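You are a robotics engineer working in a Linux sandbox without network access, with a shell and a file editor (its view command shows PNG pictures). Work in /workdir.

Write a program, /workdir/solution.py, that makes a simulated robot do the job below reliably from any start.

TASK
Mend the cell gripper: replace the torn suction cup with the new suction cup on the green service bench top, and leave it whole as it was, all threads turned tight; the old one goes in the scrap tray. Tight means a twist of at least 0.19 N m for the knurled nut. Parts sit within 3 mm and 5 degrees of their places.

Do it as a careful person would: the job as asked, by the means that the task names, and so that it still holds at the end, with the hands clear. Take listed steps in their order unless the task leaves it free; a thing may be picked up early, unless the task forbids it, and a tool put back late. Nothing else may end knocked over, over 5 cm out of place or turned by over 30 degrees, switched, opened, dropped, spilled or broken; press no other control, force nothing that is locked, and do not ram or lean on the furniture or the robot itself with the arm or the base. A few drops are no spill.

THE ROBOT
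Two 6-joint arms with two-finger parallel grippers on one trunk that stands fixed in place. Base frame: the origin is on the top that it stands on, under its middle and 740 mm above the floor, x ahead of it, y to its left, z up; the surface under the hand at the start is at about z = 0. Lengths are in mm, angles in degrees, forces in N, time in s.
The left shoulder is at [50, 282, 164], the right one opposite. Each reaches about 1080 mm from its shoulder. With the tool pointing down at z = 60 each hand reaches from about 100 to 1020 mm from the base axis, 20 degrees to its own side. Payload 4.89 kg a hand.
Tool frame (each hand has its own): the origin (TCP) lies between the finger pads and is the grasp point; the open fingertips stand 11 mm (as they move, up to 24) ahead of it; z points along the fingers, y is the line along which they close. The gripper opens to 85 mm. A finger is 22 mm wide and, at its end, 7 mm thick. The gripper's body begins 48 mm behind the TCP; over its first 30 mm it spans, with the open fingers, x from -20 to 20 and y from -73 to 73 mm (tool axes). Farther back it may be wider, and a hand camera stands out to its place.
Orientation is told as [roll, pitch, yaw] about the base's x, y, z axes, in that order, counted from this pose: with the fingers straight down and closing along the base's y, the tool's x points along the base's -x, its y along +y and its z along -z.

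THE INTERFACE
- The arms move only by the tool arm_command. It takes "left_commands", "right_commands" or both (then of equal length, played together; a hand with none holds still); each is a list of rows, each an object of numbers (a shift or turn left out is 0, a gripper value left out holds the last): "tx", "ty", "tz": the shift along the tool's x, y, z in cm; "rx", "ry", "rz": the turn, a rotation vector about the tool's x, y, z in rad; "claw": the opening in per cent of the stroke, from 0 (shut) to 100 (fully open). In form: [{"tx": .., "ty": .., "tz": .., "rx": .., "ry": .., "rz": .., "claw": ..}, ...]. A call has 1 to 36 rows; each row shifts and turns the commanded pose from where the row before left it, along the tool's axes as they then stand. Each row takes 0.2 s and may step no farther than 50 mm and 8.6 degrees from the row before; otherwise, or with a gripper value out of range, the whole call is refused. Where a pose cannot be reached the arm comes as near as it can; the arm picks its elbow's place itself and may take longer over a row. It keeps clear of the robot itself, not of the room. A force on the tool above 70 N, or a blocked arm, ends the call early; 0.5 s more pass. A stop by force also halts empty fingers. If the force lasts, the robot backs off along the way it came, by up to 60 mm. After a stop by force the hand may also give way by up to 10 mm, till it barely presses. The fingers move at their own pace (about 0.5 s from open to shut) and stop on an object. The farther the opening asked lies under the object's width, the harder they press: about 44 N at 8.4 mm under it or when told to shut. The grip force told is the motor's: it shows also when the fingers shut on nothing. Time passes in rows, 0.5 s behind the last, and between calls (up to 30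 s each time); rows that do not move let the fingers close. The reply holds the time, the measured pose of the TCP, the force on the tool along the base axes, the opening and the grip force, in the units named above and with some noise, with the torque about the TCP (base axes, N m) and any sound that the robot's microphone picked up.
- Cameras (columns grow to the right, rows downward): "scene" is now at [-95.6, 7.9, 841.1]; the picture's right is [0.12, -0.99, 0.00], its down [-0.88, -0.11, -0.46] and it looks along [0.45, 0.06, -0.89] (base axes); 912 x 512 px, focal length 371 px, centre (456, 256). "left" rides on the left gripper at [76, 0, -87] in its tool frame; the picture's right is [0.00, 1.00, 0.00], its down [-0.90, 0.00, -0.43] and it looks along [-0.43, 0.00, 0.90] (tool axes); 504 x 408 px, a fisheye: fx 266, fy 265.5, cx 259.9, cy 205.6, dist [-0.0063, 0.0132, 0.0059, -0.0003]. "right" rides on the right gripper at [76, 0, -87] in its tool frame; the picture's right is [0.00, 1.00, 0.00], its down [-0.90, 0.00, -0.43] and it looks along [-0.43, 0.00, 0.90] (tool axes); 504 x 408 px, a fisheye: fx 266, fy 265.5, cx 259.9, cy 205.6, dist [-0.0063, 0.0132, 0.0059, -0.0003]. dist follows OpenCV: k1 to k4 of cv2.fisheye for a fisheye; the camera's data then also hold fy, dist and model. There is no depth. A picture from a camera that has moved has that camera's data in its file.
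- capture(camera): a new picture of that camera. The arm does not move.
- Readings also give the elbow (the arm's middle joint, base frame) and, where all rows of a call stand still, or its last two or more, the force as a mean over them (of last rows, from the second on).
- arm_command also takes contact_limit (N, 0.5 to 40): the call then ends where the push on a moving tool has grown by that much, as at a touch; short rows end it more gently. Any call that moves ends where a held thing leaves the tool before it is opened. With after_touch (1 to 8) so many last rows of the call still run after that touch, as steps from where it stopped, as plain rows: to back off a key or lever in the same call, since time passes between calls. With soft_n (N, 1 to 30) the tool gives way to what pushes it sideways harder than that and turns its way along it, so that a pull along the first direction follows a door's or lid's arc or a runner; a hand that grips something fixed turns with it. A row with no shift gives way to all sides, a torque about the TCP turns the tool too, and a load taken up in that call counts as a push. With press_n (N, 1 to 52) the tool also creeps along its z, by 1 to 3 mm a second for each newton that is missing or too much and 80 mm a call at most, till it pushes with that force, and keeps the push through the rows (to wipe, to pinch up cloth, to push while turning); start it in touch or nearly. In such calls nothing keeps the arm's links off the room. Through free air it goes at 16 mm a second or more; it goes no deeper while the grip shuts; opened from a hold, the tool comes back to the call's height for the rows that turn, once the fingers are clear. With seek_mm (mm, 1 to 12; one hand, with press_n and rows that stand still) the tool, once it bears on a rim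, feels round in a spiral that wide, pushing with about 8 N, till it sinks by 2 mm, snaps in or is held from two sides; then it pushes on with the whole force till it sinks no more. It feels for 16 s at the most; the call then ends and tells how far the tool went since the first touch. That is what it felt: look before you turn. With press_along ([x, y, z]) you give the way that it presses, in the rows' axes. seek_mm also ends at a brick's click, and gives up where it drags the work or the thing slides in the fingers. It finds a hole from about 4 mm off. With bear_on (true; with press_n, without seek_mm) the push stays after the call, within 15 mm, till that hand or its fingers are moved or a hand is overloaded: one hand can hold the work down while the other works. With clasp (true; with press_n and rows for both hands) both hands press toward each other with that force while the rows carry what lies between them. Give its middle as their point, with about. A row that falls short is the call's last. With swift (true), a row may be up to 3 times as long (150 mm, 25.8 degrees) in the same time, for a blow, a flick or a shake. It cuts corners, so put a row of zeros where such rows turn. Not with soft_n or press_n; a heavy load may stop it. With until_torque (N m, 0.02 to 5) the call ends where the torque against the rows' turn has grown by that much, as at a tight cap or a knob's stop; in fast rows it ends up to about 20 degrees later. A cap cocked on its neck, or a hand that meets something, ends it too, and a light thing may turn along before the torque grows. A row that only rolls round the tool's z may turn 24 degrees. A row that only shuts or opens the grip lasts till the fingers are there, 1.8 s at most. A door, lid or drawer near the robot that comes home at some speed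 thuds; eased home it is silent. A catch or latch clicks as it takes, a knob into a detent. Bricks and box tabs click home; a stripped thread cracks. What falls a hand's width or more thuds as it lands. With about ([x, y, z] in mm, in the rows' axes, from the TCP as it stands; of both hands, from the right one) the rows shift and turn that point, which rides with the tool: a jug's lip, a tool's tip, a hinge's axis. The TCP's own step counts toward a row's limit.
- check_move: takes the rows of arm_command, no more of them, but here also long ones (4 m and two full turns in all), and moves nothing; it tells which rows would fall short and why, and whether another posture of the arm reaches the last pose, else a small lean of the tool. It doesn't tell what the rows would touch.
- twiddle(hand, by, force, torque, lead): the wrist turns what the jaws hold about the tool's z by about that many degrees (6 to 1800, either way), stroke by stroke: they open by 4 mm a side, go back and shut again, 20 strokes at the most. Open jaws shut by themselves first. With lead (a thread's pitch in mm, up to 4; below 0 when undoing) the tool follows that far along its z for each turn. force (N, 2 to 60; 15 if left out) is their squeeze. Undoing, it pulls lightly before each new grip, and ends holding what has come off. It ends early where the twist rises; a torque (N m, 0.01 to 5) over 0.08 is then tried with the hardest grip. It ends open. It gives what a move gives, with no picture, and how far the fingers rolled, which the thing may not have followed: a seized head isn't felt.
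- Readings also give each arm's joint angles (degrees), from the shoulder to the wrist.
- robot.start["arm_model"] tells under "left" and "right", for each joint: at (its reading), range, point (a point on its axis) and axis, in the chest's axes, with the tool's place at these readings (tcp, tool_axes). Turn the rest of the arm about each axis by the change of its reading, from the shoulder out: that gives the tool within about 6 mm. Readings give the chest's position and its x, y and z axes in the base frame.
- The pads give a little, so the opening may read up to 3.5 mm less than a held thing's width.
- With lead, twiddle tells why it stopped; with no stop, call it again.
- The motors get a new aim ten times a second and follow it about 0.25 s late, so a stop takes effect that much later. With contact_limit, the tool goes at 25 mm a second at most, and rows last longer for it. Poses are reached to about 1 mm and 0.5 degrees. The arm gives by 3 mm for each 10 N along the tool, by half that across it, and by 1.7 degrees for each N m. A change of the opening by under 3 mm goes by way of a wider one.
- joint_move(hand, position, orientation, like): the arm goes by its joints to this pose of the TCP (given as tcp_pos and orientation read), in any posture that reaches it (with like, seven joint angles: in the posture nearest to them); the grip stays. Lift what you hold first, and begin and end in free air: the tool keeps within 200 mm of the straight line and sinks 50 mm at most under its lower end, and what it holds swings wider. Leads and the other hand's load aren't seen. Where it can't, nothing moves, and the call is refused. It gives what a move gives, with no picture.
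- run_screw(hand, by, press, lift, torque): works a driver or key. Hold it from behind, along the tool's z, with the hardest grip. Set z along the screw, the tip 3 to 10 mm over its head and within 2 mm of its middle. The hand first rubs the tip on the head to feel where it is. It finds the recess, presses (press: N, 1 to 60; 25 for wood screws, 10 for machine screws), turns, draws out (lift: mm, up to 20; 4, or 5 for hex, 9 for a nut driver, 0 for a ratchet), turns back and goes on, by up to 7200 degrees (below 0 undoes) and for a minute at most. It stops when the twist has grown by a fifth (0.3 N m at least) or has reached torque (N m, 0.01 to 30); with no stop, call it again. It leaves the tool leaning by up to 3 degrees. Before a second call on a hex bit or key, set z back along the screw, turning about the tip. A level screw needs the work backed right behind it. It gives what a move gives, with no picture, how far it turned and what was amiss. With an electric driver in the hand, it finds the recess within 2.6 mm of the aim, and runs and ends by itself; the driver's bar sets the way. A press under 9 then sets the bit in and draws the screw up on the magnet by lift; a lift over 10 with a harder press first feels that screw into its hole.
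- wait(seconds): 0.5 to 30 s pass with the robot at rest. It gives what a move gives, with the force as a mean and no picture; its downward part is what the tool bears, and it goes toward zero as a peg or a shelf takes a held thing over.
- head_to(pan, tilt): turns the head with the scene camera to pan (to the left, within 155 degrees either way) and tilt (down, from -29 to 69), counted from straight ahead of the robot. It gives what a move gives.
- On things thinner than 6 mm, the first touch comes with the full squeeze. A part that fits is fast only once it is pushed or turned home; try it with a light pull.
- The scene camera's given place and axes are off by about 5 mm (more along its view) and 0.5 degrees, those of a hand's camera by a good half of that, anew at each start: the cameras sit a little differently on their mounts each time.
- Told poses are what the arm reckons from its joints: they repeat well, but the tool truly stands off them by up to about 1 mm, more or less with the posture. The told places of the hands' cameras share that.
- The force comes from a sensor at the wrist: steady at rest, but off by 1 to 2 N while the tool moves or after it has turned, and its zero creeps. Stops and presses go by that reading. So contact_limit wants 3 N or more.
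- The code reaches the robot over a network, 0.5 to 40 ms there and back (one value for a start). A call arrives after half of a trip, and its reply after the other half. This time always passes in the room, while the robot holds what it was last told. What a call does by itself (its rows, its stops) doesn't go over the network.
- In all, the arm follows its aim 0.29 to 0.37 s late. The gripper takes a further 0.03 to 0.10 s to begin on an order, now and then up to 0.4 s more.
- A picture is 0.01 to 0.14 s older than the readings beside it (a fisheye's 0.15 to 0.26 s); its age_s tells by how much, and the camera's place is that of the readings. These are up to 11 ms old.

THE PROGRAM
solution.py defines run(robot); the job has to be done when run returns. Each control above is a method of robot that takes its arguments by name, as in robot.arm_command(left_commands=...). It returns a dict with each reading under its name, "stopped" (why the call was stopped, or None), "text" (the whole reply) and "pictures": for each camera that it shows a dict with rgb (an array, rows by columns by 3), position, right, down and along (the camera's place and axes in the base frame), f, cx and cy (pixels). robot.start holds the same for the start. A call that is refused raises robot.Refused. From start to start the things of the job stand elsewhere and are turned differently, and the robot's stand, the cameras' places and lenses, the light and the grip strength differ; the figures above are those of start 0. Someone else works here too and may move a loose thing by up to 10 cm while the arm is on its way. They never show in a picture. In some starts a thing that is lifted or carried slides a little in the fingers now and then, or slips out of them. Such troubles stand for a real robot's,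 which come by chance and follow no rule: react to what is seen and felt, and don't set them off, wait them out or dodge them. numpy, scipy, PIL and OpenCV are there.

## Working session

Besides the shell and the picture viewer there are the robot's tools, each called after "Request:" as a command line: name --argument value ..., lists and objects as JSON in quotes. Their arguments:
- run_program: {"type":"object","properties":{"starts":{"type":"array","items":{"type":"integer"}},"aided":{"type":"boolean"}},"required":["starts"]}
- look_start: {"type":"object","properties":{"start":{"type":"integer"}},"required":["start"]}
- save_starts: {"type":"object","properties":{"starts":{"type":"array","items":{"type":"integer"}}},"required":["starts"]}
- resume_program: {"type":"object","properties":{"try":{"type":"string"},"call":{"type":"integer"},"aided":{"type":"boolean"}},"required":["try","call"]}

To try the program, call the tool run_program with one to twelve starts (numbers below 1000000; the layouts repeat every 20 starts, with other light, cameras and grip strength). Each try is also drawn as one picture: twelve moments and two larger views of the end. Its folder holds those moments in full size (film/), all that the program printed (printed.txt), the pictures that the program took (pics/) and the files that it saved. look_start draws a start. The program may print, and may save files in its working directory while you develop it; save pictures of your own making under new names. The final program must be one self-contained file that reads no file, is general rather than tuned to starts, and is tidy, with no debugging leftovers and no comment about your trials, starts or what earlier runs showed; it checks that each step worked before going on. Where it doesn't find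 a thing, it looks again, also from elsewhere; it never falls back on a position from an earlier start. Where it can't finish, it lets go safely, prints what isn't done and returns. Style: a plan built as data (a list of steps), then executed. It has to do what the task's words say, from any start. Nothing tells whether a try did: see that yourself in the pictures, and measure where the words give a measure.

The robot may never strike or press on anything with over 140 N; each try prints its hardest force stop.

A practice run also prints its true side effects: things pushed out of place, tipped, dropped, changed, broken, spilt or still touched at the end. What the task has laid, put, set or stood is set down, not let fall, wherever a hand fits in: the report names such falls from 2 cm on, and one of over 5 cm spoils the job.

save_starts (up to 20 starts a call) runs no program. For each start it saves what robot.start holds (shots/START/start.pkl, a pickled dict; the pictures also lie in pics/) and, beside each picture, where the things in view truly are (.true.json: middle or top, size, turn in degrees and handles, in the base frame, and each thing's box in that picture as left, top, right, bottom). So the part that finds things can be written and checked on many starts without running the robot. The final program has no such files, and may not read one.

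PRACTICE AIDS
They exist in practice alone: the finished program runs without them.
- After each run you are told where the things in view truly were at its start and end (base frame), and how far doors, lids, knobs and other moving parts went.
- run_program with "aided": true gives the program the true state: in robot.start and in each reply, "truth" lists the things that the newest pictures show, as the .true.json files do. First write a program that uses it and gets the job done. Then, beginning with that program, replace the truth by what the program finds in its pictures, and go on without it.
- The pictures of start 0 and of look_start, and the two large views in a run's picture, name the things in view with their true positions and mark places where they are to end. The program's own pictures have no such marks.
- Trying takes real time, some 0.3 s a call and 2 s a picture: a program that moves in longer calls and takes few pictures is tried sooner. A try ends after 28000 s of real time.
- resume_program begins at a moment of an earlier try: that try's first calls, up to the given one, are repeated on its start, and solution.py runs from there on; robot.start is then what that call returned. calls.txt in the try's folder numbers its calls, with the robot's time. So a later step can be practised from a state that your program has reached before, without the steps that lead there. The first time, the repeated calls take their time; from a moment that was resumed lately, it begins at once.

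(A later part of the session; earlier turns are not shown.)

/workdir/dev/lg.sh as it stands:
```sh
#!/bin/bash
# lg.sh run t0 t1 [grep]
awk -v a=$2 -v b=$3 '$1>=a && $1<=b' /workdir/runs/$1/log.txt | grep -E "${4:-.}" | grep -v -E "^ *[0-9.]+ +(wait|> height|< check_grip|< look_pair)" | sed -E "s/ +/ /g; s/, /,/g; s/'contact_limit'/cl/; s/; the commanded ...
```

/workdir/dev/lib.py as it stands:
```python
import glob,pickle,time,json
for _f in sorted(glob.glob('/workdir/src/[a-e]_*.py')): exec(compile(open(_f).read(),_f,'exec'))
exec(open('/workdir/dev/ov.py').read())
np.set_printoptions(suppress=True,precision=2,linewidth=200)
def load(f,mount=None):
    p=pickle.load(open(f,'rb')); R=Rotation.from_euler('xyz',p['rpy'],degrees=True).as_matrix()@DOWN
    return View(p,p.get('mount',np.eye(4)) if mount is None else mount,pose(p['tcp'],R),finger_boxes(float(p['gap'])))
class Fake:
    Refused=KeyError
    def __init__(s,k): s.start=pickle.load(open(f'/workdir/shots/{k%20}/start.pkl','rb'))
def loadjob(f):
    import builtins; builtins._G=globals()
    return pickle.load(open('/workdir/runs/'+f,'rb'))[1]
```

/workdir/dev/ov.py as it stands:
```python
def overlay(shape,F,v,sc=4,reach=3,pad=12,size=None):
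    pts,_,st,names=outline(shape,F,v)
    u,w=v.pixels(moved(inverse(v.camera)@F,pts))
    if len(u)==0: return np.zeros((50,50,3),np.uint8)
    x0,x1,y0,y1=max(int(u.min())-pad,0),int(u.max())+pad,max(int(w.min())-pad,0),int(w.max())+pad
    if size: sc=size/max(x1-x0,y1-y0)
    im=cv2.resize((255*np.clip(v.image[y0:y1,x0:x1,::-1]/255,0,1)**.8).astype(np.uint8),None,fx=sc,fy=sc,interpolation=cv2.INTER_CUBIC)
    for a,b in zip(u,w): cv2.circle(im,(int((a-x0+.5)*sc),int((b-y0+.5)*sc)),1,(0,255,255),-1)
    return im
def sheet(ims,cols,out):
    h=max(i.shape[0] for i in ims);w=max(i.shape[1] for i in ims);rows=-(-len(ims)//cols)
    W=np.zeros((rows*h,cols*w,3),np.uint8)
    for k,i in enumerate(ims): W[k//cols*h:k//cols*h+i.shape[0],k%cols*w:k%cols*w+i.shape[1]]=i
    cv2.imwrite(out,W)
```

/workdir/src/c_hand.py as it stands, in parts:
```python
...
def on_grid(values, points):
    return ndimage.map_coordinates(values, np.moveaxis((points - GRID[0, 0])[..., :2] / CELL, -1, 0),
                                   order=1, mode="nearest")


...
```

Request:
resume_program --try "036_start315" --call 137 --aided true

```text
start 315: the program ran to its end; ended at 790 s after 443 calls; force stops 0; side effects: grip cup worn was dropped, not set down; picture: runs/038_start315/film.png
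truly, at the start (base frame, mm): suction cup middle [268.0, 59.0, 90.0], turned -90.0 degrees; suction cup middle [268.0, 80.0, 90.0], turned -90.0 degrees; suction cup middle [165.0, -38.0, 26.0], turned -149.0 degrees; suction cup middle [268.0, -37.0, 90.0], turned -90.0 degrees; retaining plate middle [268.0, 21.0, 98.0], turned -90.0 degrees; knurled nut middle [268.0, 21.0, 115.0], turned -90.0 degrees; torn suction cup middle [268.0, -17.0, 90.0], turned -90.0 degrees; grip scrap top [253.0, -129.0, 4.0], turned 4.0 degrees
truly, at the end (base frame, mm): suction cup middle [268.0, 59.0, 90.0], turned -90.0 degrees; suction cup middle [268.0, 80.0, 90.0], turned -90.0 degrees; suction cup middle [165.0, -38.0, 26.0], turned -149.0 degrees; suction cup middle [268.0, -38.0, 90.0], turned -90.0 degrees; retaining plate middle [432.0, 91.0, 10.0], turned -90.0 degrees; knurled nut middle [407.0, -52.0, 8.0], turned -45.0 degrees; torn suction cup middle [262.0, -60.0, 26.0], turned -105.0 degrees; grip scrap top [253.0, -129.0, 4.0], turned 4.0 degrees; scrap tray middle [253.0, -129.0, 18.0], turned 4.0 degrees
put the torn cup in the scrap tray: the hand met something on its way down
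put the torn cup in the scrap tray: the hand met something on its way down
put the torn cup in the scrap tray: the hand met something on its way down
put the torn cup in the scrap tray: the fingers met something on the way to the torn cup
put the torn cup in the scrap tray: the hand met something on its way down
put the torn cup in the scrap tray: the fingers met something on the way to the torn cup
put the torn cup in the scrap tray: the hand met something on its way down
put the torn cup in the scrap tray: the fingers met something on the way to the torn cup
put the torn cup in the scrap tray: the fingers met something on the way to the torn cup
put the torn cup in the scrap tray: the hand met something on its way down
Not done: put the torn cup in the scrap tray; seat the new cup; put the retaining plate back; set the nut on its stud; turn the nut tight; check the finished work
```

Request:
resume_program --try "036_start316" --call 302 --aided true

```text
start 316: the program ran to its end; ended at 731 s after 232 calls; force stops 0; side effects: none; picture: runs/039_start316/film.png
truly, at the start (base frame, mm): suction cup middle [418.0, -41.0, 90.0], turned -90.0 degrees; suction cup middle [418.0, -20.0, 90.0], turned -90.0 degrees; suction cup middle [479.0, -10.0, 26.0], turned 81.0 degrees; suction cup middle [418.0, -137.0, 90.0], turned -90.0 degrees; retaining plate middle [418.0, -79.0, 98.0], turned -90.0 degrees; knurled nut middle [418.0, -79.0, 115.0], turned -90.0 degrees; torn suction cup middle [418.0, -117.0, 90.0], turned -90.0 degrees; grip scrap top [418.0, -269.0, 4.0], turned -90.0 degrees; scrap tray middle [418.0, -269.0, 18.0], turned -90.0 degrees
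truly, at the end (base frame, mm): suction cup middle [418.0, -41.0, 90.0], turned -90.0 degrees; suction cup middle [418.0, -21.0, 90.0], turned -90.0 degrees; suction cup middle [418.0, -118.0, 90.0], turned 102.0 degrees; suction cup middle [418.0, -138.0, 90.0], turned -90.0 degrees; retaining plate middle [419.0, -79.0, 98.0], turned -90.0 degrees; knurled nut middle [418.0, -79.0, 115.0], turned -90.0 degrees; torn suction cup middle [420.0, -270.0, 30.0], turned -101.0 degrees; grip scrap top [418.0, -269.0, 4.0], turned -90.0 degrees; scrap tray middle [418.0, -269.0, 18.0], turned -90.0 degrees
The cell gripper is mended.
```

```bash
cd /workdir && W=220 dev/lg.sh 037_start306 340 362 | grep -v "fit [12]" | head -16; W=200 dev/lg.sh 036_start306 335 356 | grep -v "fit [12]" | grep "PIC\| a " | tail -12; W=170 dev/lg.sh 038_start315 0 800 "stopped"; cat > /tmp/t.py <<'EOF'
exec(open('/workdir/dev/lib.py').read())
j=loadjob('036_start306/job256.pkl'); print(j.frame[:3,3]); print([(x,round(float(on_grid(j.bench.to_edge,np.array([[x,20.,0]]))[0]))) for x in range(520,720,20)])
EOF
python3 /tmp/t.py
```

```text
 351.9 SAVED 257 seat plate
 351.9 > seat . plate
 351.9 > pick . plate
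 351.9 > locate . plate
 351.9 > look_pair . [589.8 17.1 13. ] 160 .
 353.2 a 2 [589.6,17.3,190.5] [-0.2,-0.2,-31.8] [-0.5,0.0,-1.0] [-0.01,-0.06,0.0] 0.0 33.2 
 354.6 a 1 [589.6,17.2,190.4] [-0.2,-0.1,-31.8] [-0.5,0.1,-0.8] [-0.01,-0.06,0.01] 85.2 0.0 
 355.7 a 2 [515.6,16.6,190.0] [-0.2,-0.3,-31.8] [-0.6,0.1,-0.7] [0.0,-0.08,0.01] 85.2 0.2 
 357.8 a 7 [515.6,16.4,189.9] [0.5,0.0,175.4] [2.8,1.6,-0.9] [-0.21,0.5,0.08] 85.2 0.0 
 358.9 a 2 [540.2,57.3,190.2] [0.1,0.0,180.0] [3.2,1.7,-0.7] [-0.23,0.55,0.09] 85.2 0.0 
 359.7 a 1 [539.4,56.8,160.3] [-0.5,0.1,180.0] [2.8,1.5,-0.7] [-0.21,0.51,0.07] 85.2 0.0 
 360.7 PIC v001 suct [318,-17,90] t0 y169.0; reta [596,14,10] t0 y-119.0; knur [246,-8,8] t0 y-74.0; torn [309,-124,30] t0 y-143.0; scra [308,-126,18] t0 y-14.0
 361.8 a 2 [539.8,-23.1,159.4] [-0.1,0.1,180.0] [2.3,1.4,-1.3] [-0.19,0.43,0.08] 85.2 0.0 
 338.0 a 5 {cl: 10} [589.9,17.7,65.5] [-0.1,-0.1,-31.4] [0.0,0.0,-0.2] [0.02,0.01,-0.01] 40.1 0.0 
 339.0 PIC v030 suct [318,-17,90] t0 y169.0; reta [590,18,10] t0 y-122.0; knur [246,-8,8] t0 y-74.0; torn [309,-124,30] t0 y-143.0; scra [308,-126,18] t0 y-14.0
 341.1 a 7 {cl: 6.0} [589.9,18.0,34.9] [0.2,0.1,-31.8] [-0.7,0.7,0.2] [-0.1,-0.11,-0.01] 40.1 0.1 
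 342.4 a 3 {cl: 6.0} [589.7,17.8,29.9] [0.2,0.1,-31.8] [0.1,-0.3,0.3] [0.06,0.01,0.0] 40.1 0.1 
 343.5 a 1 [589.7,17.8,29.9] [-0.1,-0.1,-31.8] [0.4,-0.5,0.6] [0.14,0.04,-0.01] 28.1 42.9 
 344.6 a 2 {cl: 15} [589.8,18.0,38.1] [-0.2,-0.1,-31.8] [-0.4,0.0,-2.1] [-0.01,-0.04,0.0] 28.1 43.0 
 350.9 a 11 [589.8,17.1,142.9] [-0.2,-0.1,-31.8] [-0.4,0.4,-0.5] [-0.07,-0.04,0.01] 0.0 33.0 ['stopped in row 8 : the held thing left the tool
 352.0 a 2 [589.8,17.0,189.8] [-0.2,-0.2,-31.8] [-0.2,0.0,-1.0] [0.01,-0.02,0.02] 0.0 33.1 
 353.4 a 1 [589.8,17.0,189.6] [-0.2,-0.1,-31.8] [-1.0,-0.1,-0.9] [0.02,-0.12,0.0] 85.2 0.0 
 354.6 a 7 [580.3,21.6,190.0] [1.6,-1.7,-62.6] [-2.0,2.2,-1.0] [-0.19,0.04,0.17] 85.2 0.0 ['stopped in row 4 : the force on the tool passed its limit at 70 N (the readings are from after the stop)
 245.7 a 4 {cl: 10} [259.9,-58.1,105.9] [0.0,-0.4,70.5] [-0.3,-0.1,1.2] [-0.02,0.0,-0.02] 24.8 0.0 ["stopped in row 4 : touch
 280.6 a 4 {cl: 10} [259.2,-58.7,106.2] [0.1,-0.3,-110.1] [-0.1,0.1,0.7] [-0.03,0.04,0.0] 24.8 0.1 ["stopped in row 4 : touch
 382.3 a 4 {cl: 10} [258.8,-58.4,106.1] [0.0,-0.1,69.8] [-0.1,-0.1,1.7] [0.03,0.04,0.03] 24.8 0.0 ["stopped in row 4 : touch
 414.3 a 7 {cl: 6.0} [263.4,-62.3,106.2] [-0.1,0.2,89.9] [0.1,0.0,1.5] [0.0,0.02,0.0] 24.8 0.2 ["stopped in row 2 : touch
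 444.9 a 4 {cl: 10} [259.5,-59.0,106.0] [0.3,0.1,-107.7] [0.0,-0.7,1.1] [0.09,0.05,-0.03] 25.3 0.1 ["stopped in row 4 : touch
 583.0 a 7 {cl: 6.0} [263.0,-76.8,95.3] [0.2,-35.1,90.1] [0.2,-1.9,-1.4] [-0.07,0.06,-0.01] 25.3 0.1 ["stopped in row 3 : touch
 615.6 a 4 {cl: 10} [262.8,-63.2,105.9] [0.1,0.0,-88.3] [0.1,0.4,1.2] [-0.02,0.0,0.0] 25.3 0.0 ["stopped in row 4 : touch
 720.5 a 7 {cl: 6.0} [262.4,-76.9,94.8] [0.0,-34.9,90.1] [0.1,-2.0,-1.7] [0.01,0.01,-0.03] 24.8 0.0 ["stopped in row 2 : touch
 754.2 a 7 {cl: 6.0} [263.1,-63.8,106.1] [0.0,0.2,90.2] [-0.6,0.3,1.3] [0.01,0.03,0.01] 25.3 0.1 ["stopped in row 2 : touch
 786.6 a 4 {cl: 10} [258.8,-59.5,105.9] [0.1,0.0,-106.5] [-0.2,-0.4,1.7] [0.06,0.02,0.0] 25.3 0.0 ["stopped in row 4 : touch
[317.56  20.68   0.  ]
[(520, 123), (540, 103), (560, 83), (580, 63), (600, 43), (620, 23), (640, 3), (660, -17), (680, -25), (700, -25)]
```

```bash
cd /workdir && t=$(grep -m1 "passed its limit" runs/037_start306/log.txt | awk '{print int($1)}'); W=220 dev/lg.sh 037_start306 $((t-16)) $((t+3)) | grep -v "fit [12]" | tail -16; ls runs/038_start315/pics | head -12
```

```text
 384.8 a 3 {cl: 15} [590.7,5.6,34.2] [0.0,-35.1,61.1] [0.7,0.6,-1.0] [-0.09,0.07,0.01] 31.9 42.0 
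 384.8 > draw_out . plate
 384.8 GRIP <[ 7.9 0. 26.8] tilt 144.8 yaw -180.0>
 384.8 > stand_aside . plate
 384.8 > carry . plate . .
 392.2 a 11 [591.1,6.6,254.5] [0.0,-35.1,61.1] [0.2,0.2,-1.5] [0.0,0.01,0.01] 31.9 43.0 
 393.9 a 5 [586.4,2.4,254.8] [-1.6,-1.8,73.0] [-11.2,-8.2,-3.2] [0.66,-0.93,-0.22] 31.9 42.8 
 394.8 a 1 [586.2,1.9,254.9] [-1.7,-1.1,73.5] [-33.8,-21.0,-1.5] [1.53,-2.46,-1.59] 31.9 42.6 
 396.2 a 5 [593.4,15.6,253.9] [-2.1,-15.6,70.5] [-4.9,-0.2,-2.5] [0.11,-0.16,-0.1] 31.9 42.5 ['stopped in row 5 : the force on the tool passed its limit at 70 N (the readings are from after the stop)
 396.2 !! carry Setback('the arm did not get to its aim')
 396.2 !! stand_aside Setback('the arm did not get to its aim')
 396.2 !! seat Setback('the arm did not get to its aim')
 396.2 SAVED 285 seat plate
 396.2 > seat . plate
 396.2 > stand_aside . plate
 396.2 > carry . plate . .
172_left.json
172_left.png
175_left.json
175_left.png
181_left.json
181_left.png
184_left.json
184_left.png
196_left.json
196_left.png
200_left.json
200_left.png
```

```bash
cd /workdir; ls; ls dev src; wc -l src/*; cat dev/mk.sh; cat src/c_hand.py
```

```text
__pycache__
dev
pics
runs
shots
solution.py
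src
start0
dev:
base.py
crop.py
drops.py
e1.py
e10.py
e11.py
e12.py
e13.py
e14.py
e15.py
e16.py
e17.py
e2.py
e3.py
e4.py
e5.py
e6.py
e7.py
e8.py
e9.py
ed.py
hook.py
inj.py
lg.sh
lib.py
mk.sh
models.py
ov.py
rep.py
rs.sh
sheet.py
t1.py
t2.py
t_dims.py
t_fix.py
t_grasp.py
t_hand.py
t_mc.py
t_reach.py
t_room.py
t_spot.py
t_swing.py
t_tray.py
tw.py

src:
a_vision.py
b_parts.py
c_hand.py
d_job.py
  309 src/a_vision.py
  111 src/b_parts.py
  271 src/c_hand.py
  743 src/d_job.py
 1434 total
#!/bin/bash
# mk.sh final | mk.sh [extra dev files]
cd /workdir; cat src/[a-e]_*.py > solution.py
if [ "$1" != final ]; then cat dev/hook.py "$@" >> solution.py; fi
python3 -m py_compile solution.py && wc -l solution.py


# ---------------------------------------------------------------- the robot's hand

DOWN = np.diag([-1.0, 1.0, -1.0])
ROW_KEYS = ("tx", "ty", "tz", "rx", "ry", "rz")
MAX_ROWS = 36
TRAVEL_HEIGHT = 190.0
WRIST_RANGE, FULL_STRETCH = 160.0, 815.0
TURNING_ROOM = 125.0
TOUCH = 6.0
OPEN, JAW_ROOM = 85.0, 12.0


class Setback(Exception):
    """A step did not work out, but may on another attempt."""


def upright(place, yaw):
    """The tool's pose with the fingers straight down."""
    return pose(place, yaw * Z) @ pose(turn=DOWN)


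def leaning(lean):
    """The tool's attitude when leant by so much toward its camera's side."""
    return pose(turn=DOWN) @ pose(turn=-lean * Y)


def fingertip(gap):
    """How far the fingertips stand ahead of the TCP."""
    return np.sqrt(57.15 ** 2 - (gap / 2 - 5.5) ** 2) - 32.56


def finger_boxes(gap):
    """What the hand's camera cannot see past, in the tool's frame."""
    tip, pad = fingertip(gap), gap / 2
    boxes = [Box("plain", (-25, 25), (-75, 75), (-110, -48))]
    for side in (-1, 1):
        boxes.append(Box("plain", (-12, 12), sorted((side * (pad - 0.5), side * (pad + 12))), (tip - 40, tip + 1)))
        boxes.append(Box("plain", (-21, 21), sorted((side * min(pad, 12), side * 78)), (-60, tip - 33)))
    return boxes


def hand_balls(gap):
    """The hand as balls (x, y, z, radius) in the tool's frame."""
    tip, pad = fingertip(gap), gap / 2
    half = [(x, pad + 3.5, tip - back, 3.5) for x in (-8, 0, 8) for back in (3.5, 12, 20, 30)]
    half += [(x, y, z, r) for x in (-7, 7) for y, z, r in (
        (pad + 10, tip - 42, 8), (pad + 25, tip - 52, 8), (pad / 2 + 42, -55, 10), (15, -48, 13))]
    half += [(0, 55, -75, 16), (76, 12, -97, 25)]
    body = [(x, 0, z, r) for x, z, r in (
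        (0, -100, 42), (0, -150, 45), (0, -200, 55), (0, -250, 65), (50, -120, 25), (-38, -100, 20))]
    return np.vstack([half, np.array(half) * [1, -1, 1, 1], body])


def lowest_point(tool, gap):
    """How high the hand's lowest point is at this pose."""
    balls = hand_balls(gap)
    return (moved(tool, balls[:, :3])[:, 2] - balls[:, 3]).min()


class Hand:
    def __init__(self, robot, side):
        self.robot, self.side, self.reply = robot, side, robot.start
        self.mount = np.eye(4)
        self.load = None
        self.screens = []
        self.blocked = []      # poses that it did not get to
        self.clearings = None  # places over which it has room to turn
        model = robot.start["arm_model"][side]
        self.base = np.array(model["point"][0]) + robot.start["chest position"]
        self.shoulder = np.array(model["point"][1]) + robot.start["chest position"]
        self.wrist_offset = -np.dot(model["axis"][1], np.subtract(model["tcp"], model["point"][0]))
        self.link_length = np.dot(model["axis"][5], np.subtract(model["tcp"], model["point"][5]))
        self.tool_length = np.dot(model["tool_axes"][2], np.subtract(model["tcp"], model["point"][5]))

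    def reading(self, name):
        return np.array(self.reply[f"{self.side}_{name}"], float)

    @property
    def tool(self):
        turn = Rotation.from_euler("xyz", self.reading("orientation"), degrees=True).as_matrix()
        return pose(self.reading("tcp_pos"), turn @ DOWN)

    @property
    def gap(self):
        return float(self.reading("finger_gap"))

    @property
    def twist(self):
        return float(self.reading("ft_torque")[2])

    def outward(self, place):
        """The way that the arm points, as seen from above, when its wrist is over this place."""
        reach = (place - self.base)[:2]
        return heading(reach) + np.degrees(np.arcsin(np.clip(self.wrist_offset / np.linalg.norm(reach), -1, 1)))

    def link(self, tool):
        """The way that the wrist's link runs from the forearm to the tool's axis at this pose."""
        return unit(np.cross(tool[:3, 2], bearing(self.outward(moved(tool, -self.tool_length * Z)) + 90)))

    def wrist(self, tool):
        """How far the last joint stands from the middle of its range at this pose."""
        return heading(-self.link(tool) @ tool[:3, :3])

    def upright(self, place, wrist):
        return upright(place, self.outward(place) + wrist)

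    def stretch(self, tool):
        """How far the forearm's end is from the arm's base before the hand comes down to this pose."""
        over = raised(tool, max(TRAVEL_HEIGHT + 25 - tool[2, 3], 0))
        return np.linalg.norm(moved(over, -self.tool_length * Z) - self.link_length * self.link(tool) - self.base)

    def reaches(self, tool):
        """Whether the arm gets to this pose; it leans steeply only away from its base, which keeps its wrist high."""
        wrist_range = WRIST_RANGE if angle(tool[:3, 2], -Z) < 45 else 35
        return abs(self.wrist(tool)) < wrist_range and self.stretch(tool) < FULL_STRETCH

    def awkwardness(self, tool):
        """A cost for turning the wrist, for having it far out or near the trunk, and for poses that were blocked."""
        like = sum(np.linalg.norm((tool - other)[:2, 3]) < 60 and np.trace(tool[:3, :3].T @ other[:3, :3]) > 2.9
                   for other in self.blocked)
        strain = max(170 - moved(tool, -self.tool_length * Z)[0], self.stretch(tool) - FULL_STRETCH + 60, 0)
        return abs(self.wrist(tool) - self.wrist(self.tool)) / 300 + strain / 20 + 10 * like

    def send(self, rows, **options):
        """Plays the rows and tells whether all of them ran."""
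        for first in range(0, len(rows), MAX_ROWS):
            self.reply = self.robot.arm_command(**{f"{self.side}_commands": rows[first:first + MAX_ROWS]}, **options)
            self.check_load()
            if self.reply["stopped"]:
                return False
        return True

    def check_load(self):
        if self.load and self.gap < 5:
            part, self.load = self.load, None
            part.frame = pose(self.tool[:3, 3] * (1, 1, 0), heading(part.frame[:3, 0]) * Z)
            raise Setback(f"the {part.name} slipped out of the fingers")

    def rows(self, target, step):
        change = inverse(self.tool) @ target
        turn = Rotation.from_matrix(change[:3, :3]).as_rotvec()
        count = int(max(np.linalg.norm(change[:3, 3]) / step, np.degrees(np.linalg.norm(turn)) / 8)) + 1
        shifts = [Rotation.from_rotvec(-turn * n / count).apply(change[:3, 3]) / count / 10 for n in range(count)]
        return [dict(zip(ROW_KEYS, map(float, [*shift, *turn / count]))) for shift in shifts]

    def glide(self, target, step=None):
        """A straight move through free air; if it does not get there, the hand goes back."""
        start, step = self.tool, step or (20 if self.load else 45)
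        for _ in range(2):
            if not self.send(self.rows(target, step)) and "left the tool" not in self.reply["stopped"]:
                break
            if np.linalg.norm(self.tool[:3, 3] - target[:3, 3]) < 4:
                return
        self.blocked.append(target)
        self.send(self.rows(start, step))
        raise Setback("the arm did not get to its aim")

    def feel(self, target, step=3.0, limit=TOUCH):
        """A straight move that ends at a touch; tells whether it went all the way."""
        return self.send(self.rows(target, step), contact_limit=limit)

    def spin(self, degrees, rise=0.0, step=23):
        """Turns the upright tool about its own axis, anticlockwise as seen from above."""
        count = int(abs(degrees) / step) + 1
        self.send([{"rz": float(-np.radians(degrees) / count), "tz": float(-rise / count / 10)}] * count)

    def rise(self, height=TRAVEL_HEIGHT):
        if self.tool[2, 3] < height - 4:
            self.glide(raised(self.tool, height - self.tool[2, 3]))

    def step_out(self):
        """Shifts to the nearest clearing, away from the walls, the trunk and the other arm."""
        if self.clearings is not None:
            shifts = (self.clearings - self.tool[:3, 3]) * (1, 1, 0)
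            shift = shifts[np.linalg.norm(shifts, axis=1).argmin()]
            if np.linalg.norm(shift) > 10:
                self.glide(pose(shift) @ self.tool)

    def travel(self, target, height=TRAVEL_HEIGHT):
        """Goes over everything on the bench to stand above the target, in its attitude."""
        self.rise(height)
        over = raised(target, max(height - target[2, 3], 0))
        if max(map(angle, self.tool[:3, :3].T, over[:3, :3].T)) > 20:
            self.step_out()
        if angle(self.tool[:3, 2], -Z) > 3:
            self.glide(self.upright(self.tool[:3, 3], self.wrist(self.tool)))
        turn = self.wrist(over) - self.wrist(self.tool)
        if abs(turn) > 40:
            self.spin(turn)
        self.glide(over)

    def sink(self, tool):
        """Goes down to this pose, feeling its way wherever it might meet something; tells whether it got there."""
        clear = max(STUD_TOP + 40, tool[2, 3])
        if self.tool[2, 3] > clear and not self.load:
            self.glide(raised(tool, clear - tool[2, 3]))
        return self.feel(tool, 20, limit=10)

    def come_down(self, tool):
        if not self.sink(tool):
            self.blocked.append(tool)
            raise Setback("the hand met something on its way down")

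    def jaws(self, gap):
        self.send([{"claw": float(100 * gap / OPEN)}])

    def close_on(self, part, width):
        self.jaws(0)
        if not -4 < self.gap - width < 7:
            self.jaws(width + JAW_ROOM)
            part.seated = False
            raise Setback(f"the fingers did not close on the {part.name}")

    def let_go(self):
        self.load = None
        self.jaws(min(self.gap + JAW_ROOM, OPEN))

    def look(self):
        self.reply = self.robot.wait(seconds=0.5)
        self.check_load()
        picture = self.robot.capture(camera=self.side)["pictures"][self.side]
        return View(picture, self.mount, self.tool, [(self.tool, finger_boxes(self.gap)), *self.screens])


# ---------------------------------------------------------------- the bench

CELL = 4.0
GRID = np.stack(np.meshgrid(np.arange(0, 900, CELL), np.arange(-700, 700, CELL), [0.0], indexing="ij"), -1)[:, :, 0]
CLUTTER_HEIGHT, EDGE_MARGIN = 26.0, 25.0


def on_grid(values, points):
    return ndimage.map_coordinates(values, np.moveaxis((points - GRID[0, 0])[..., :2] / CELL, -1, 0),
                                   order=1, mode="nearest")


def distance_to(things, points):
    """From each point to the nearest of these (frame, solids) pairs."""
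    distances = [np.full(points.shape[:-1], 1e3)]
    for frame, solids in things:
        local = moved(inverse(frame), points)
        distances += [solid.distance(local) for solid in solids]
    return np.min(distances, axis=0)


class Bench:
    """Where the bench top is bare, and where it ends."""

    def __init__(self, views, known):
        green = np.zeros(GRID.shape[:2], bool)
        for view in views:
            green |= ndimage.binary_opening(view.sees(GRID) & (likeness(view.colours(GRID), "green") > 0.5))
        labels, _ = ndimage.label(ndimage.binary_opening(green, iterations=3))
        top = (labels == np.bincount(labels[labels > 0]).argmax()).astype(np.uint8)
        top = cv2.fillConvexPoly(np.zeros_like(top), cv2.convexHull(cv2.findNonZero(top)), 1)
        self.to_edge = ndimage.distance_transform_edt(top) * CELL - EDGE_MARGIN
        self.clutter = ndimage.binary_opening(~green & (distance_to(known, GRID + 4 * Z) > 9))
        self.mark([])

    def mark(self, points):
        """Notes that something stands at these points."""
        for point in points:
            self.clutter[tuple(np.rint((point - GRID[0, 0])[:2] / CELL).astype(int))] = True
        self.to_clutter = ndimage.distance_transform_edt(~self.clutter) * CELL

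    def distance(self, points):
        """To unknown things, taken as low, and to the bench's edge, beyond which a wall may stand."""
        over = np.maximum(points[..., 2] - CLUTTER_HEIGHT, 0)
        return np.minimum(np.hypot(on_grid(self.to_clutter, points), over), on_grid(self.to_edge, points))
```

```bash
cd /workdir; sed -n 1,380p src/d_job.py
```

```text
# ---------------------------------------------------------------- the job

STROKE = 280.0
STEEPEST = 70.0
NEAR, FAR = 160.0, 290.0
AGREED = 0.6


def tilt(frame):
    return angle(frame[:3, 2], Z)


def on_the_level(frame):
    return pose(frame[:3, 3] * (1, 1, 0), heading(frame[:3, 0]) * Z)


def guesses(part, rest, height, place, views):
    """The poses of a part that rests this way up with this height of its axis at the place, the likeliest first."""
    ray = place - (views[0].camera + views[1].camera)[:3, 3] / 2
    frames = []
    for attitude in part.attitudes(rest):
        frame = pose(place - moved(attitude, height * Z)) @ attitude
        lowest = part.points(frame)[:, 2].min()
        frames.append(pose(-ray * lowest / ray[2]) @ frame if lowest < (5 if part.round else 25) else frame)

    def share_found(frame):
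        matches = [match(part.shape, frame, view, 5) for view in views]
        return sum(len(points) for points, _, _ in matches) / max(sum(count for _, _, count in matches), 24)

    return sorted(frames, key=share_found, reverse=True)


def is_in_place(part, frame, place):
    """Whether a part at this pose is within 3 mm and 5 degrees of the place."""
    change = inverse(place) @ frame
    shift = np.linalg.norm(moved(change, part.hold * Z) - part.hold * Z)
    return shift < 3 and tilt(change) < 5 and (part.round or abs(change[1, 0]) < np.radians(5))


def is_upside_down(part):
    return tilt(part.frame) > 112


def can_stand(grip, width):
    """Whether the hand can stand a part upright that it holds in this grip."""
    balls, up = hand_balls(width), grip[:3, 2]
    lowest = (moved(inverse(grip), balls[:, :3])[:, 2] - 1.25 * balls[:, 3]).min()
    return lowest > 1 and angle(up, -Z) < (STEEPEST if up[0] > 0 else 40)


def grasp_aims(part):
    """Where and from what side the fingers might take a part: the pose of the point between them, and the width."""
    x, y, axis = part.frame[:3, :3].T
    spins = range(0, 360, 10 if part.round else 90) if tilt(part.frame) < 25 else ()
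    aims = [(part.frame @ upright(part.hold * Z, spin), BOSS if spin % 180 and not part.round else part.width)
            for spin in spins]
    across = unit(np.cross(Z, axis))
    if not part.round and is_upside_down(part):
        lines = [(moved(part.frame, 3 * Z) + 25 * side * x, side * y, part.width) for side in (-1, 1)]
    elif not part.round:
        lines = [(part.place, side * y, part.width) for side in (-1, 1)]
    elif not 8 < tilt(part.frame) < 165:
        lines = [(part.place, bearing(way), part.width) for way in range(0, 360, 20)]
    else:
        lines = [(moved(part.frame, height * Z), side * line, width) for side in (-1, 1) for height, line, width in (
            (part.hold, across, part.width), (8, across, part.width), (part.height / 2, axis, part.height))]
    for (point, line, width), lean in itertools.product(lines, (0, 15, 25, 35)):
        flank = unit(np.cross(Z, line))
        if abs(line[2]) < 0.65:
            aims.append((pose(point, np.c_[flank, line, np.cross(flank, line)]) @ pose(turn=-lean * Y), width))
    return aims


def grasps(part, to_stand):
    """Tool poses that grip a part, each with its width and a cost; with to_stand, cheaper if they get it upright."""
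    options, shifts = [], (0 * X, -3 * X, 3 * X, -4 * Y, 4 * Y)
    stands, ground = tilt(part.frame) < 25, part.points(part.frame)[:, 2].min()
    for (aim, width), shift, short in itertools.product(grasp_aims(part), shifts, np.arange(0, part.past, 2.0)):
        tool = aim @ pose(shift + (part.past - short - fingertip(width)) * Z)
        grip = inverse(tool) @ part.frame
        cost = np.abs(shift) @ (0.5, 1.5, 0) + short * (1.1 if stands else 0.5) + 8 * (width != part.width)
        cost += 12 * (stands and angle(grip[:3, 2], -Z) > 5)
        if to_stand and not can_stand(grip, width):
            cost += 10 + (20 * (grip[0, 2] < (0.35 if part.round else 0.5)) if is_upside_down(part) else 0)
        if lowest_point(tool, width + JAW_ROOM) > max(ground, 0) + 1.5:
            options.append((tool, width, cost))
    return options


class Job:
    """The left hand does the work; the right one keeps out of its way."""

    def __init__(self, robot):
        self.robot = robot
        self.hand, self.idle_hand = Hand(robot, "left"), Hand(robot, "right")
        self.parts = make_parts()
        self.frame = None       # of the cell gripper
        self.sound_cups = []    # the sockets whose cups stay
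        self.bench = None
        self.grip = None        # the held part's pose in the tool's frame
        self.square = False     # whether the held part sits straight and where the fingers took it
        self.standable = True   # whether the hand can lean so that the held part stands upright
        self.undone = 0.0       # how far the nut has been turned from tight
        self.survey = []

    # ------------------------------------------------------------ room to move

    def cell_gripper(self):
        """The solids of the cell gripper that stay where they are."""
        return BODY + [solid for x in self.sound_cups for solid in cup_shape("blue", x, CUP_SEAT)[1:]]

    def obstacles(self, but=None):
        things = [(self.frame, self.cell_gripper() + TUBES), (pose(), [Rod("plain", 45, (0, 900))]),
                  (pose(self.hand.base), [Rod("plain", 170, (-200, 700))]),
                  (pose(self.idle_hand.base), [Rod("plain", 100, (-200, 700))]),
                  (pose(self.idle_hand.shoulder), [Rod("plain", 80, (-90, 700))])]
        return things + [(part.frame, TRAY_WALLS if part.name == "tray" else part.shape)
                         for part in self.parts.values() if part is not but and part.frame is not None]

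    def room(self, points, but=None):
        return np.minimum(distance_to(self.obstacles(but), points), self.bench.distance(points))

    def chart(self, views, known):
        self.bench = Bench(views, known)
        roomy = self.room(GRID + FAR * Z) > TURNING_ROOM
        self.hand.clearings = np.vstack([GRID[roomy], self.frame[:3, 3]])

    def merits(self, tools, gaps, but=None):
        """With how much room and ease the hand comes down to each of these poses; -inf where it cannot."""
        merits = np.full(len(tools), -np.inf)
        reached = np.flatnonzero(list(map(self.hand.reaches, tools)))
        if len(reached):
            balls = np.array([hand_balls(gap) for gap in np.broadcast_to(gaps, len(tools))[reached]])
            centres, radii = np.array([moved(tools[k], ball[:, :3]) for k, ball in zip(reached, balls)]), balls[0, :, 3]
            ways = centres[:, None] + np.array([0, 8, 18, 30, 45, 70])[:, None, None] * Z
            rooms = ((self.room(ways, but) - radii) / (0.6 + radii / 9)).min((1, 2))
            for k, room, lowest in zip(reached, rooms, (centres[..., 2] - radii).min(1)):
                if min(room, lowest) > -3:
                    merits[k] = min(room, 8) + 3 * min(room, 0) - self.hand.awkwardness(tools[k])
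        return merits

    def best(self, tools, gaps, but=None, costs=0.0):
        """The index of the tool pose with the most merit for its cost."""
        merits = self.merits(tools, gaps, but) - costs
        if not np.isfinite(merits).any():
            raise Setback("there is no room for the hand")
        return int(merits.argmax())

    # ------------------------------------------------------------ finding things

    def look_pair(self, place, height, yaws):
        """Two views of a place from above, side by side; none if the hand cannot go there."""
        if self.hand.gap < 60 and not self.hand.load:
            self.hand.rise()
            self.hand.jaws(OPEN)
        tools = [upright(place * (1, 1, 0) + 50 * bearing(yaw) + height * Z, yaw) for yaw in yaws]
        spans = np.array([moved(tool, [(x, y, -80) for x in (0, 76) for y in (-40, 40)]) for tool in tools])
        try:
            tool = tools[self.best(tools, OPEN, costs=np.maximum(100 - self.room(spans).min(1), 0))]
        except Setback:
            return []
        self.hand.travel(tool @ pose(-40 * Y))
        views = []
        for side in (-40, 40):
            self.hand.glide(tool @ pose(side * Y))
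            views.append(self.hand.look())
        return views

    def afloat(self, part, frame):
        """How far a part in this pose is from anything that it could rest on; below 0 where it cuts into that."""
        points = np.vstack([part.points(frame), moved(frame, (part.hold + 5) * Z)])
        points = points[np.linalg.norm((points - self.parts["new cup"].seat[:3, 3])[:, :2], axis=1) > 8]
        things = [(other.frame, other.shape) for other in self.parts.values() if other.seated and other is not part]
        return min(points[:, 2].min(), distance_to([(self.frame, self.cell_gripper()), *things], points).min())

    def spot(self, part, views):
        """The part's pose as a pair of views shows it, or None."""
        if not views:
            return None
        slack = (6, 6, 0, 0, 0, 8) if part.rests == (0,) else (6, 6, 8, 12, 12, 8)
        last = self.frame if part.frame is None else part.frame
        found = []
        patches = [(height, place) for colour, (height, area) in part.patches.items()
                   for place in sightings(views, colour, area) if on_grid(self.bench.to_edge, place[None]) > -20]
        for patch, rest in itertools.product(patches, part.rests):
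            for guess in guesses(part, rest, *patch, views)[:2]:
                frame, agreed = fit(part.shape, guess, views, slack, within=part.within)
                afloat, away = self.afloat(part, frame), np.linalg.norm((frame - last)[:3, 3])
                blue = min(likeness(view.colours(moved(frame, [part.hold * Z])), "blue") for view in views) > 0.5
                if agreed > AGREED and afloat > -4.5 and ("blue" in part.patches or not blue):
                    found.append((agreed - min(abs(afloat), 5) / 25 - away / 1000, agreed, frame))
        if not found:
            return None
        _, agreed, frame = max(found, key=lambda entry: entry[0])
        if frame[:3, 0] @ last[:3, 0] < 0:  # its ends look alike: take it to lie the same way round as before
            frame = frame @ pose(turn=180 * Z)
        lowest = part.points(frame)[:, 2].min()
        if abs(lowest) > 3:
            return frame
        if tilt(frame) < 15:
            level, agreed_level = fit(part.shape, on_the_level(frame), views, (3, 3, 0.2, 0, 0, 3), within=part.within)
            if agreed_level > agreed - 0.08:
                return level
        return raised(frame, -lowest)

    def look_closely(self, part):
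        """Sees a part from near by, where it was last or where that look leads; gives the views, or None."""
        yaws = np.arange(0, 360, 15)
        for _ in range(3):
            aim = part.place
            views = self.look_pair(aim, NEAR, yaws)
            if not views:
                break
            frame = self.spot(part, views)
            if frame is None:
                yaws = heading(-views[0].tool[:3, 0]) + np.arange(60, 181, 15)
                continue
            part.frame = frame
            if np.linalg.norm((part.place - aim)[:2]) < 35:
                return views
        return None

    def locate(self, part):
        """Looks for a part where it was last, then all round the cell gripper; gives the views that show it."""
        centre = self.frame[:3, 3]
        lookouts = [(centre + off * bearing(way), height, way + np.array([135, 180, 225]))
                    for off, height, ways in ((110, FAR, (180, 0, 90, 270)), (70, NEAR, (180, 0))) for way in ways]
        lookouts += [(np.array([420.0, y, 0]), FAR, range(0, 360, 15)) for y in (330, -200)]
        views = part.frame is not None and self.look_closely(part)
        while not views and lookouts:
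            frame = self.spot(part, self.look_pair(*lookouts.pop(0)))
            if frame is not None:
                part.frame = frame
                views = self.look_closely(part)
        if not views:
            raise Setback(f"the {part.name} is nowhere to be seen")
        return views

    def look_at_seats(self):
        across = heading(self.frame[:3, 1])
        return self.look_pair(self.frame[:3, 3], TRAVEL_HEIGHT, (across, across + 180))

    def confirm(self, part, place, views):
        """Makes sure that a part sits in its place, by these views or else by a search for it."""
        frame, agreed = fit(part.shape, place, views, (3, 3, 3, 2, 2, 2))
        if agreed < 0.45 or not is_in_place(part, frame, place):
            self.locate(part)
            if not is_in_place(part, part.frame, place):
                raise Setback(f"the {part.name} does not sit in its place")
        part.frame, part.seated = place, True

    # ------------------------------------------------------------ taking and placing

    def glance_at(self, part):
        """A last look from just over the part; gives how it has shifted. One missed twice running is only hidden."""
        frame, agreed = fit(part.shape, part.frame, [self.hand.look()], (2, 2, 0, 0, 0, 1), within=part.within)
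        shows = agreed > (0.45 if tilt(part.frame) < 0.5 else 0.25)
        part.missed = not shows and not part.missed
        if part.missed:
            raise Setback(f"the {part.name} is no longer where it was seen")
        shift = frame @ inverse(part.frame) if shows and np.linalg.norm((frame - part.frame)[:3, 3]) > 1 else pose()
        part.frame = shift @ part.frame
        return shift

    def pick(self, part, look=True, to_stand=True):
        """Grips a part as it lies and lifts it free."""
        hand, look = self.hand, look and not part.seated
        if look:
            self.locate(part)
            self.lay_open(part)
            if is_in_place(part, part.frame, part.seat):
                part.frame, part.seated = part.seat, True
        options = grasps(part, to_stand)
        if not options:
            raise Setback(f"the {part.name} lies so that it cannot be gripped")
        tools, widths, costs = map(np.array, zip(*options))
        tool, width, _ = options[self.best(tools, widths + JAW_ROOM, part, costs)]
        hand.jaws(width + JAW_ROOM)
        hand.travel(tool)
        hand.come_down(raised(tool, 36))
        if look:
            tool = self.glance_at(part) @ tool
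        if not (hand.feel(raised(tool, 5), 5) and hand.feel(tool, 2)) and hand.tool[2, 3] > tool[2, 3] + 2:
            hand.blocked.append(tool)
            raise Setback(f"the fingers met something on the way to the {part.name}")
        hand.close_on(part, width)
        grip = inverse(hand.tool) @ part.frame
        self.grip, hand.load = pose(-moved(grip, part.height / 2 * Z) * Y) @ grip, part
        self.square = max(tilt(part.frame), angle(tool[:3, 2], -Z)) < 0.5 and width == part.width
        self.standable = can_stand(inverse(tool) @ part.frame, width)
        guided, part.seated = part.entry if part.seated else 0, False
        if not hand.feel(raised(hand.tool, guided + 8), 4, limit=15):
            hand.let_go()
            raise Setback(f"the {part.name} does not lift freely")
        if not guided:
            self.draw_out(part)

    def draw_out(self, part):
        """Moves the held part sideways from under the cell gripper or its air tubes, if they overhang it."""
        way_up = part.points(self.hand.tool @ self.grip) + np.array([10, 25, 40, 60])[:, None, None] * Z
        shifts = [far * bearing(way) for far in (0, 15, 30, 45) for way in range(0, 360, 30)]
        overhangs = [(self.frame, [BLOCK, *TUBES])]
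        shift = max(shifts, key=lambda shift: min(distance_to(overhangs, way_up + shift).min(), 3))
        if shift.any():
            self.hand.feel(pose(shift) @ self.hand.tool, 5)

    def take(self, part):
        """Gets the part into the hand, gripped straight from above."""
        if self.hand.load is not part:
            self.pick(part)
        for _ in range(4):
            if self.square:
                return
            self.stand_aside(part)
            self.pick(part, look=part.name != "nut" or self.standable)  # on its side, the nut shows no face
        raise Setback(f"the {part.name} does not come to stand upright")

    def check_grip(self, part):
        """Sees how the part sits in the fingers now, and gives that view."""
        view = self.hand.look()
        guess, axes = view.tool @ self.grip, view.tool[:3, :3]
        steady, agreed = fit(part.shape, guess, [view], (1, 1, 0, 0, 0, 1), axes, (4, 2, 2))
        starts = [guess]
        if agreed < 0.35 and not part.round:
            pads = view.tool @ pose(part.pad_depth * Z)
            starts = [pads @ pose(turn=swing * Y) @ inverse(pads) @ guess for swing in range(-70, 71, 10)]
        slid, agreed_slid = max((fit(part.shape, start, [view], (4, 1, 4, 0, 8, 1), axes, (12, 8, 4, 2, 2))
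                                 for start in starts), key=lambda entry: entry[1])
        shift = (inverse(view.tool) @ steady - self.grip)[0, 3]
        if agreed > max(agreed_slid - 0.2, 0.3) and abs(shift) < 1.2:
            self.grip = pose(-shift / 2 * X) @ inverse(view.tool) @ steady
        elif agreed_slid > 0.45:
            self.grip, self.square = inverse(view.tool) @ slid, False
            if angle(slid[:3, 2], guess[:3, 2]) > 18:
                part.frame, self.standable = slid, can_stand(self.grip, part.width)
                raise Setback(f"the {part.name} has swung round in the fingers")
        return view

    def carry(self, part, frames, costs=0.0):
        """Brings the held part over the most roomy of these poses, high enough for it to swing, and gives that pose."""
        tools = [frame @ inverse(self.grip) for frame in frames]
        choice = self.best(tools, self.hand.gap + JAW_ROOM, part, costs)
        hanging = part.pad_depth + np.linalg.norm(part.points(self.grip) - part.pad_depth * Z, axis=1).max()
        self.hand.travel(tools[choice], max(TRAVEL_HEIGHT, STUD_TOP + hanging + (10 if self.square else 35)))
        return frames[choice]

    def lower(self, frame, entry=0.0):
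        """Lowers the held part toward this pose till it bears on something."""
        tool = frame @ inverse(self.grip)
        for height, step in ((entry + 9, 5), (entry + 3, 2), (-6, 1.5)):
            if not self.hand.feel(raised(tool, height), step):
                return

    def height_over(self, frame):
        return (self.hand.tool @ self.grip - frame)[2, 3]

    def release(self, part, frame):
        self.hand.let_go()
        part.frame = frame
        self.hand.feel(raised(self.hand.tool, 30), 10, limit=15)

    def free_spots(self, part):
        """Upright poses on bare bench, with room all round, and their costs."""
        pitch = 6 if self.square or not part.round else 9
        places = GRID[::pitch, ::pitch].reshape(-1, 3)
        away, reach, to_idle_arm = (np.linalg.norm((places - point)[:, :2], axis=1)
                                    for point in (self.hand.tool[:3, 3], self.hand.base, self.idle_hand.base))
        handy = (reach > 360) & (reach < 680) & (to_idle_arm > (200 if self.square else 280))
        places, away = places[handy], away[handy]
        tray = self.parts["tray"]
        spots = []
        for yaw in range(0, 180, 180 if part.round else 90 if self.square else 30):
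            turn = self.frame[:3, :3] @ pose(turn=yaw * Z)[:3, :3]
            prints = places[:, None] + part.points(pose(turn=turn))[::4] * (1, 1, 0)
            room = np.min([self.room(prints + z * Z, part) for z in (5, 45)], axis=0)
            room = np.minimum(room, distance_to([(tray.frame, tray.shape)], prints)).min(1)
            costs = away / 60 + np.maximum(55 - room, 0) / 5
            spots += [(pose(places[k], turn), costs[k]) for k in np.argsort(costs) if room[k] > 20]
```

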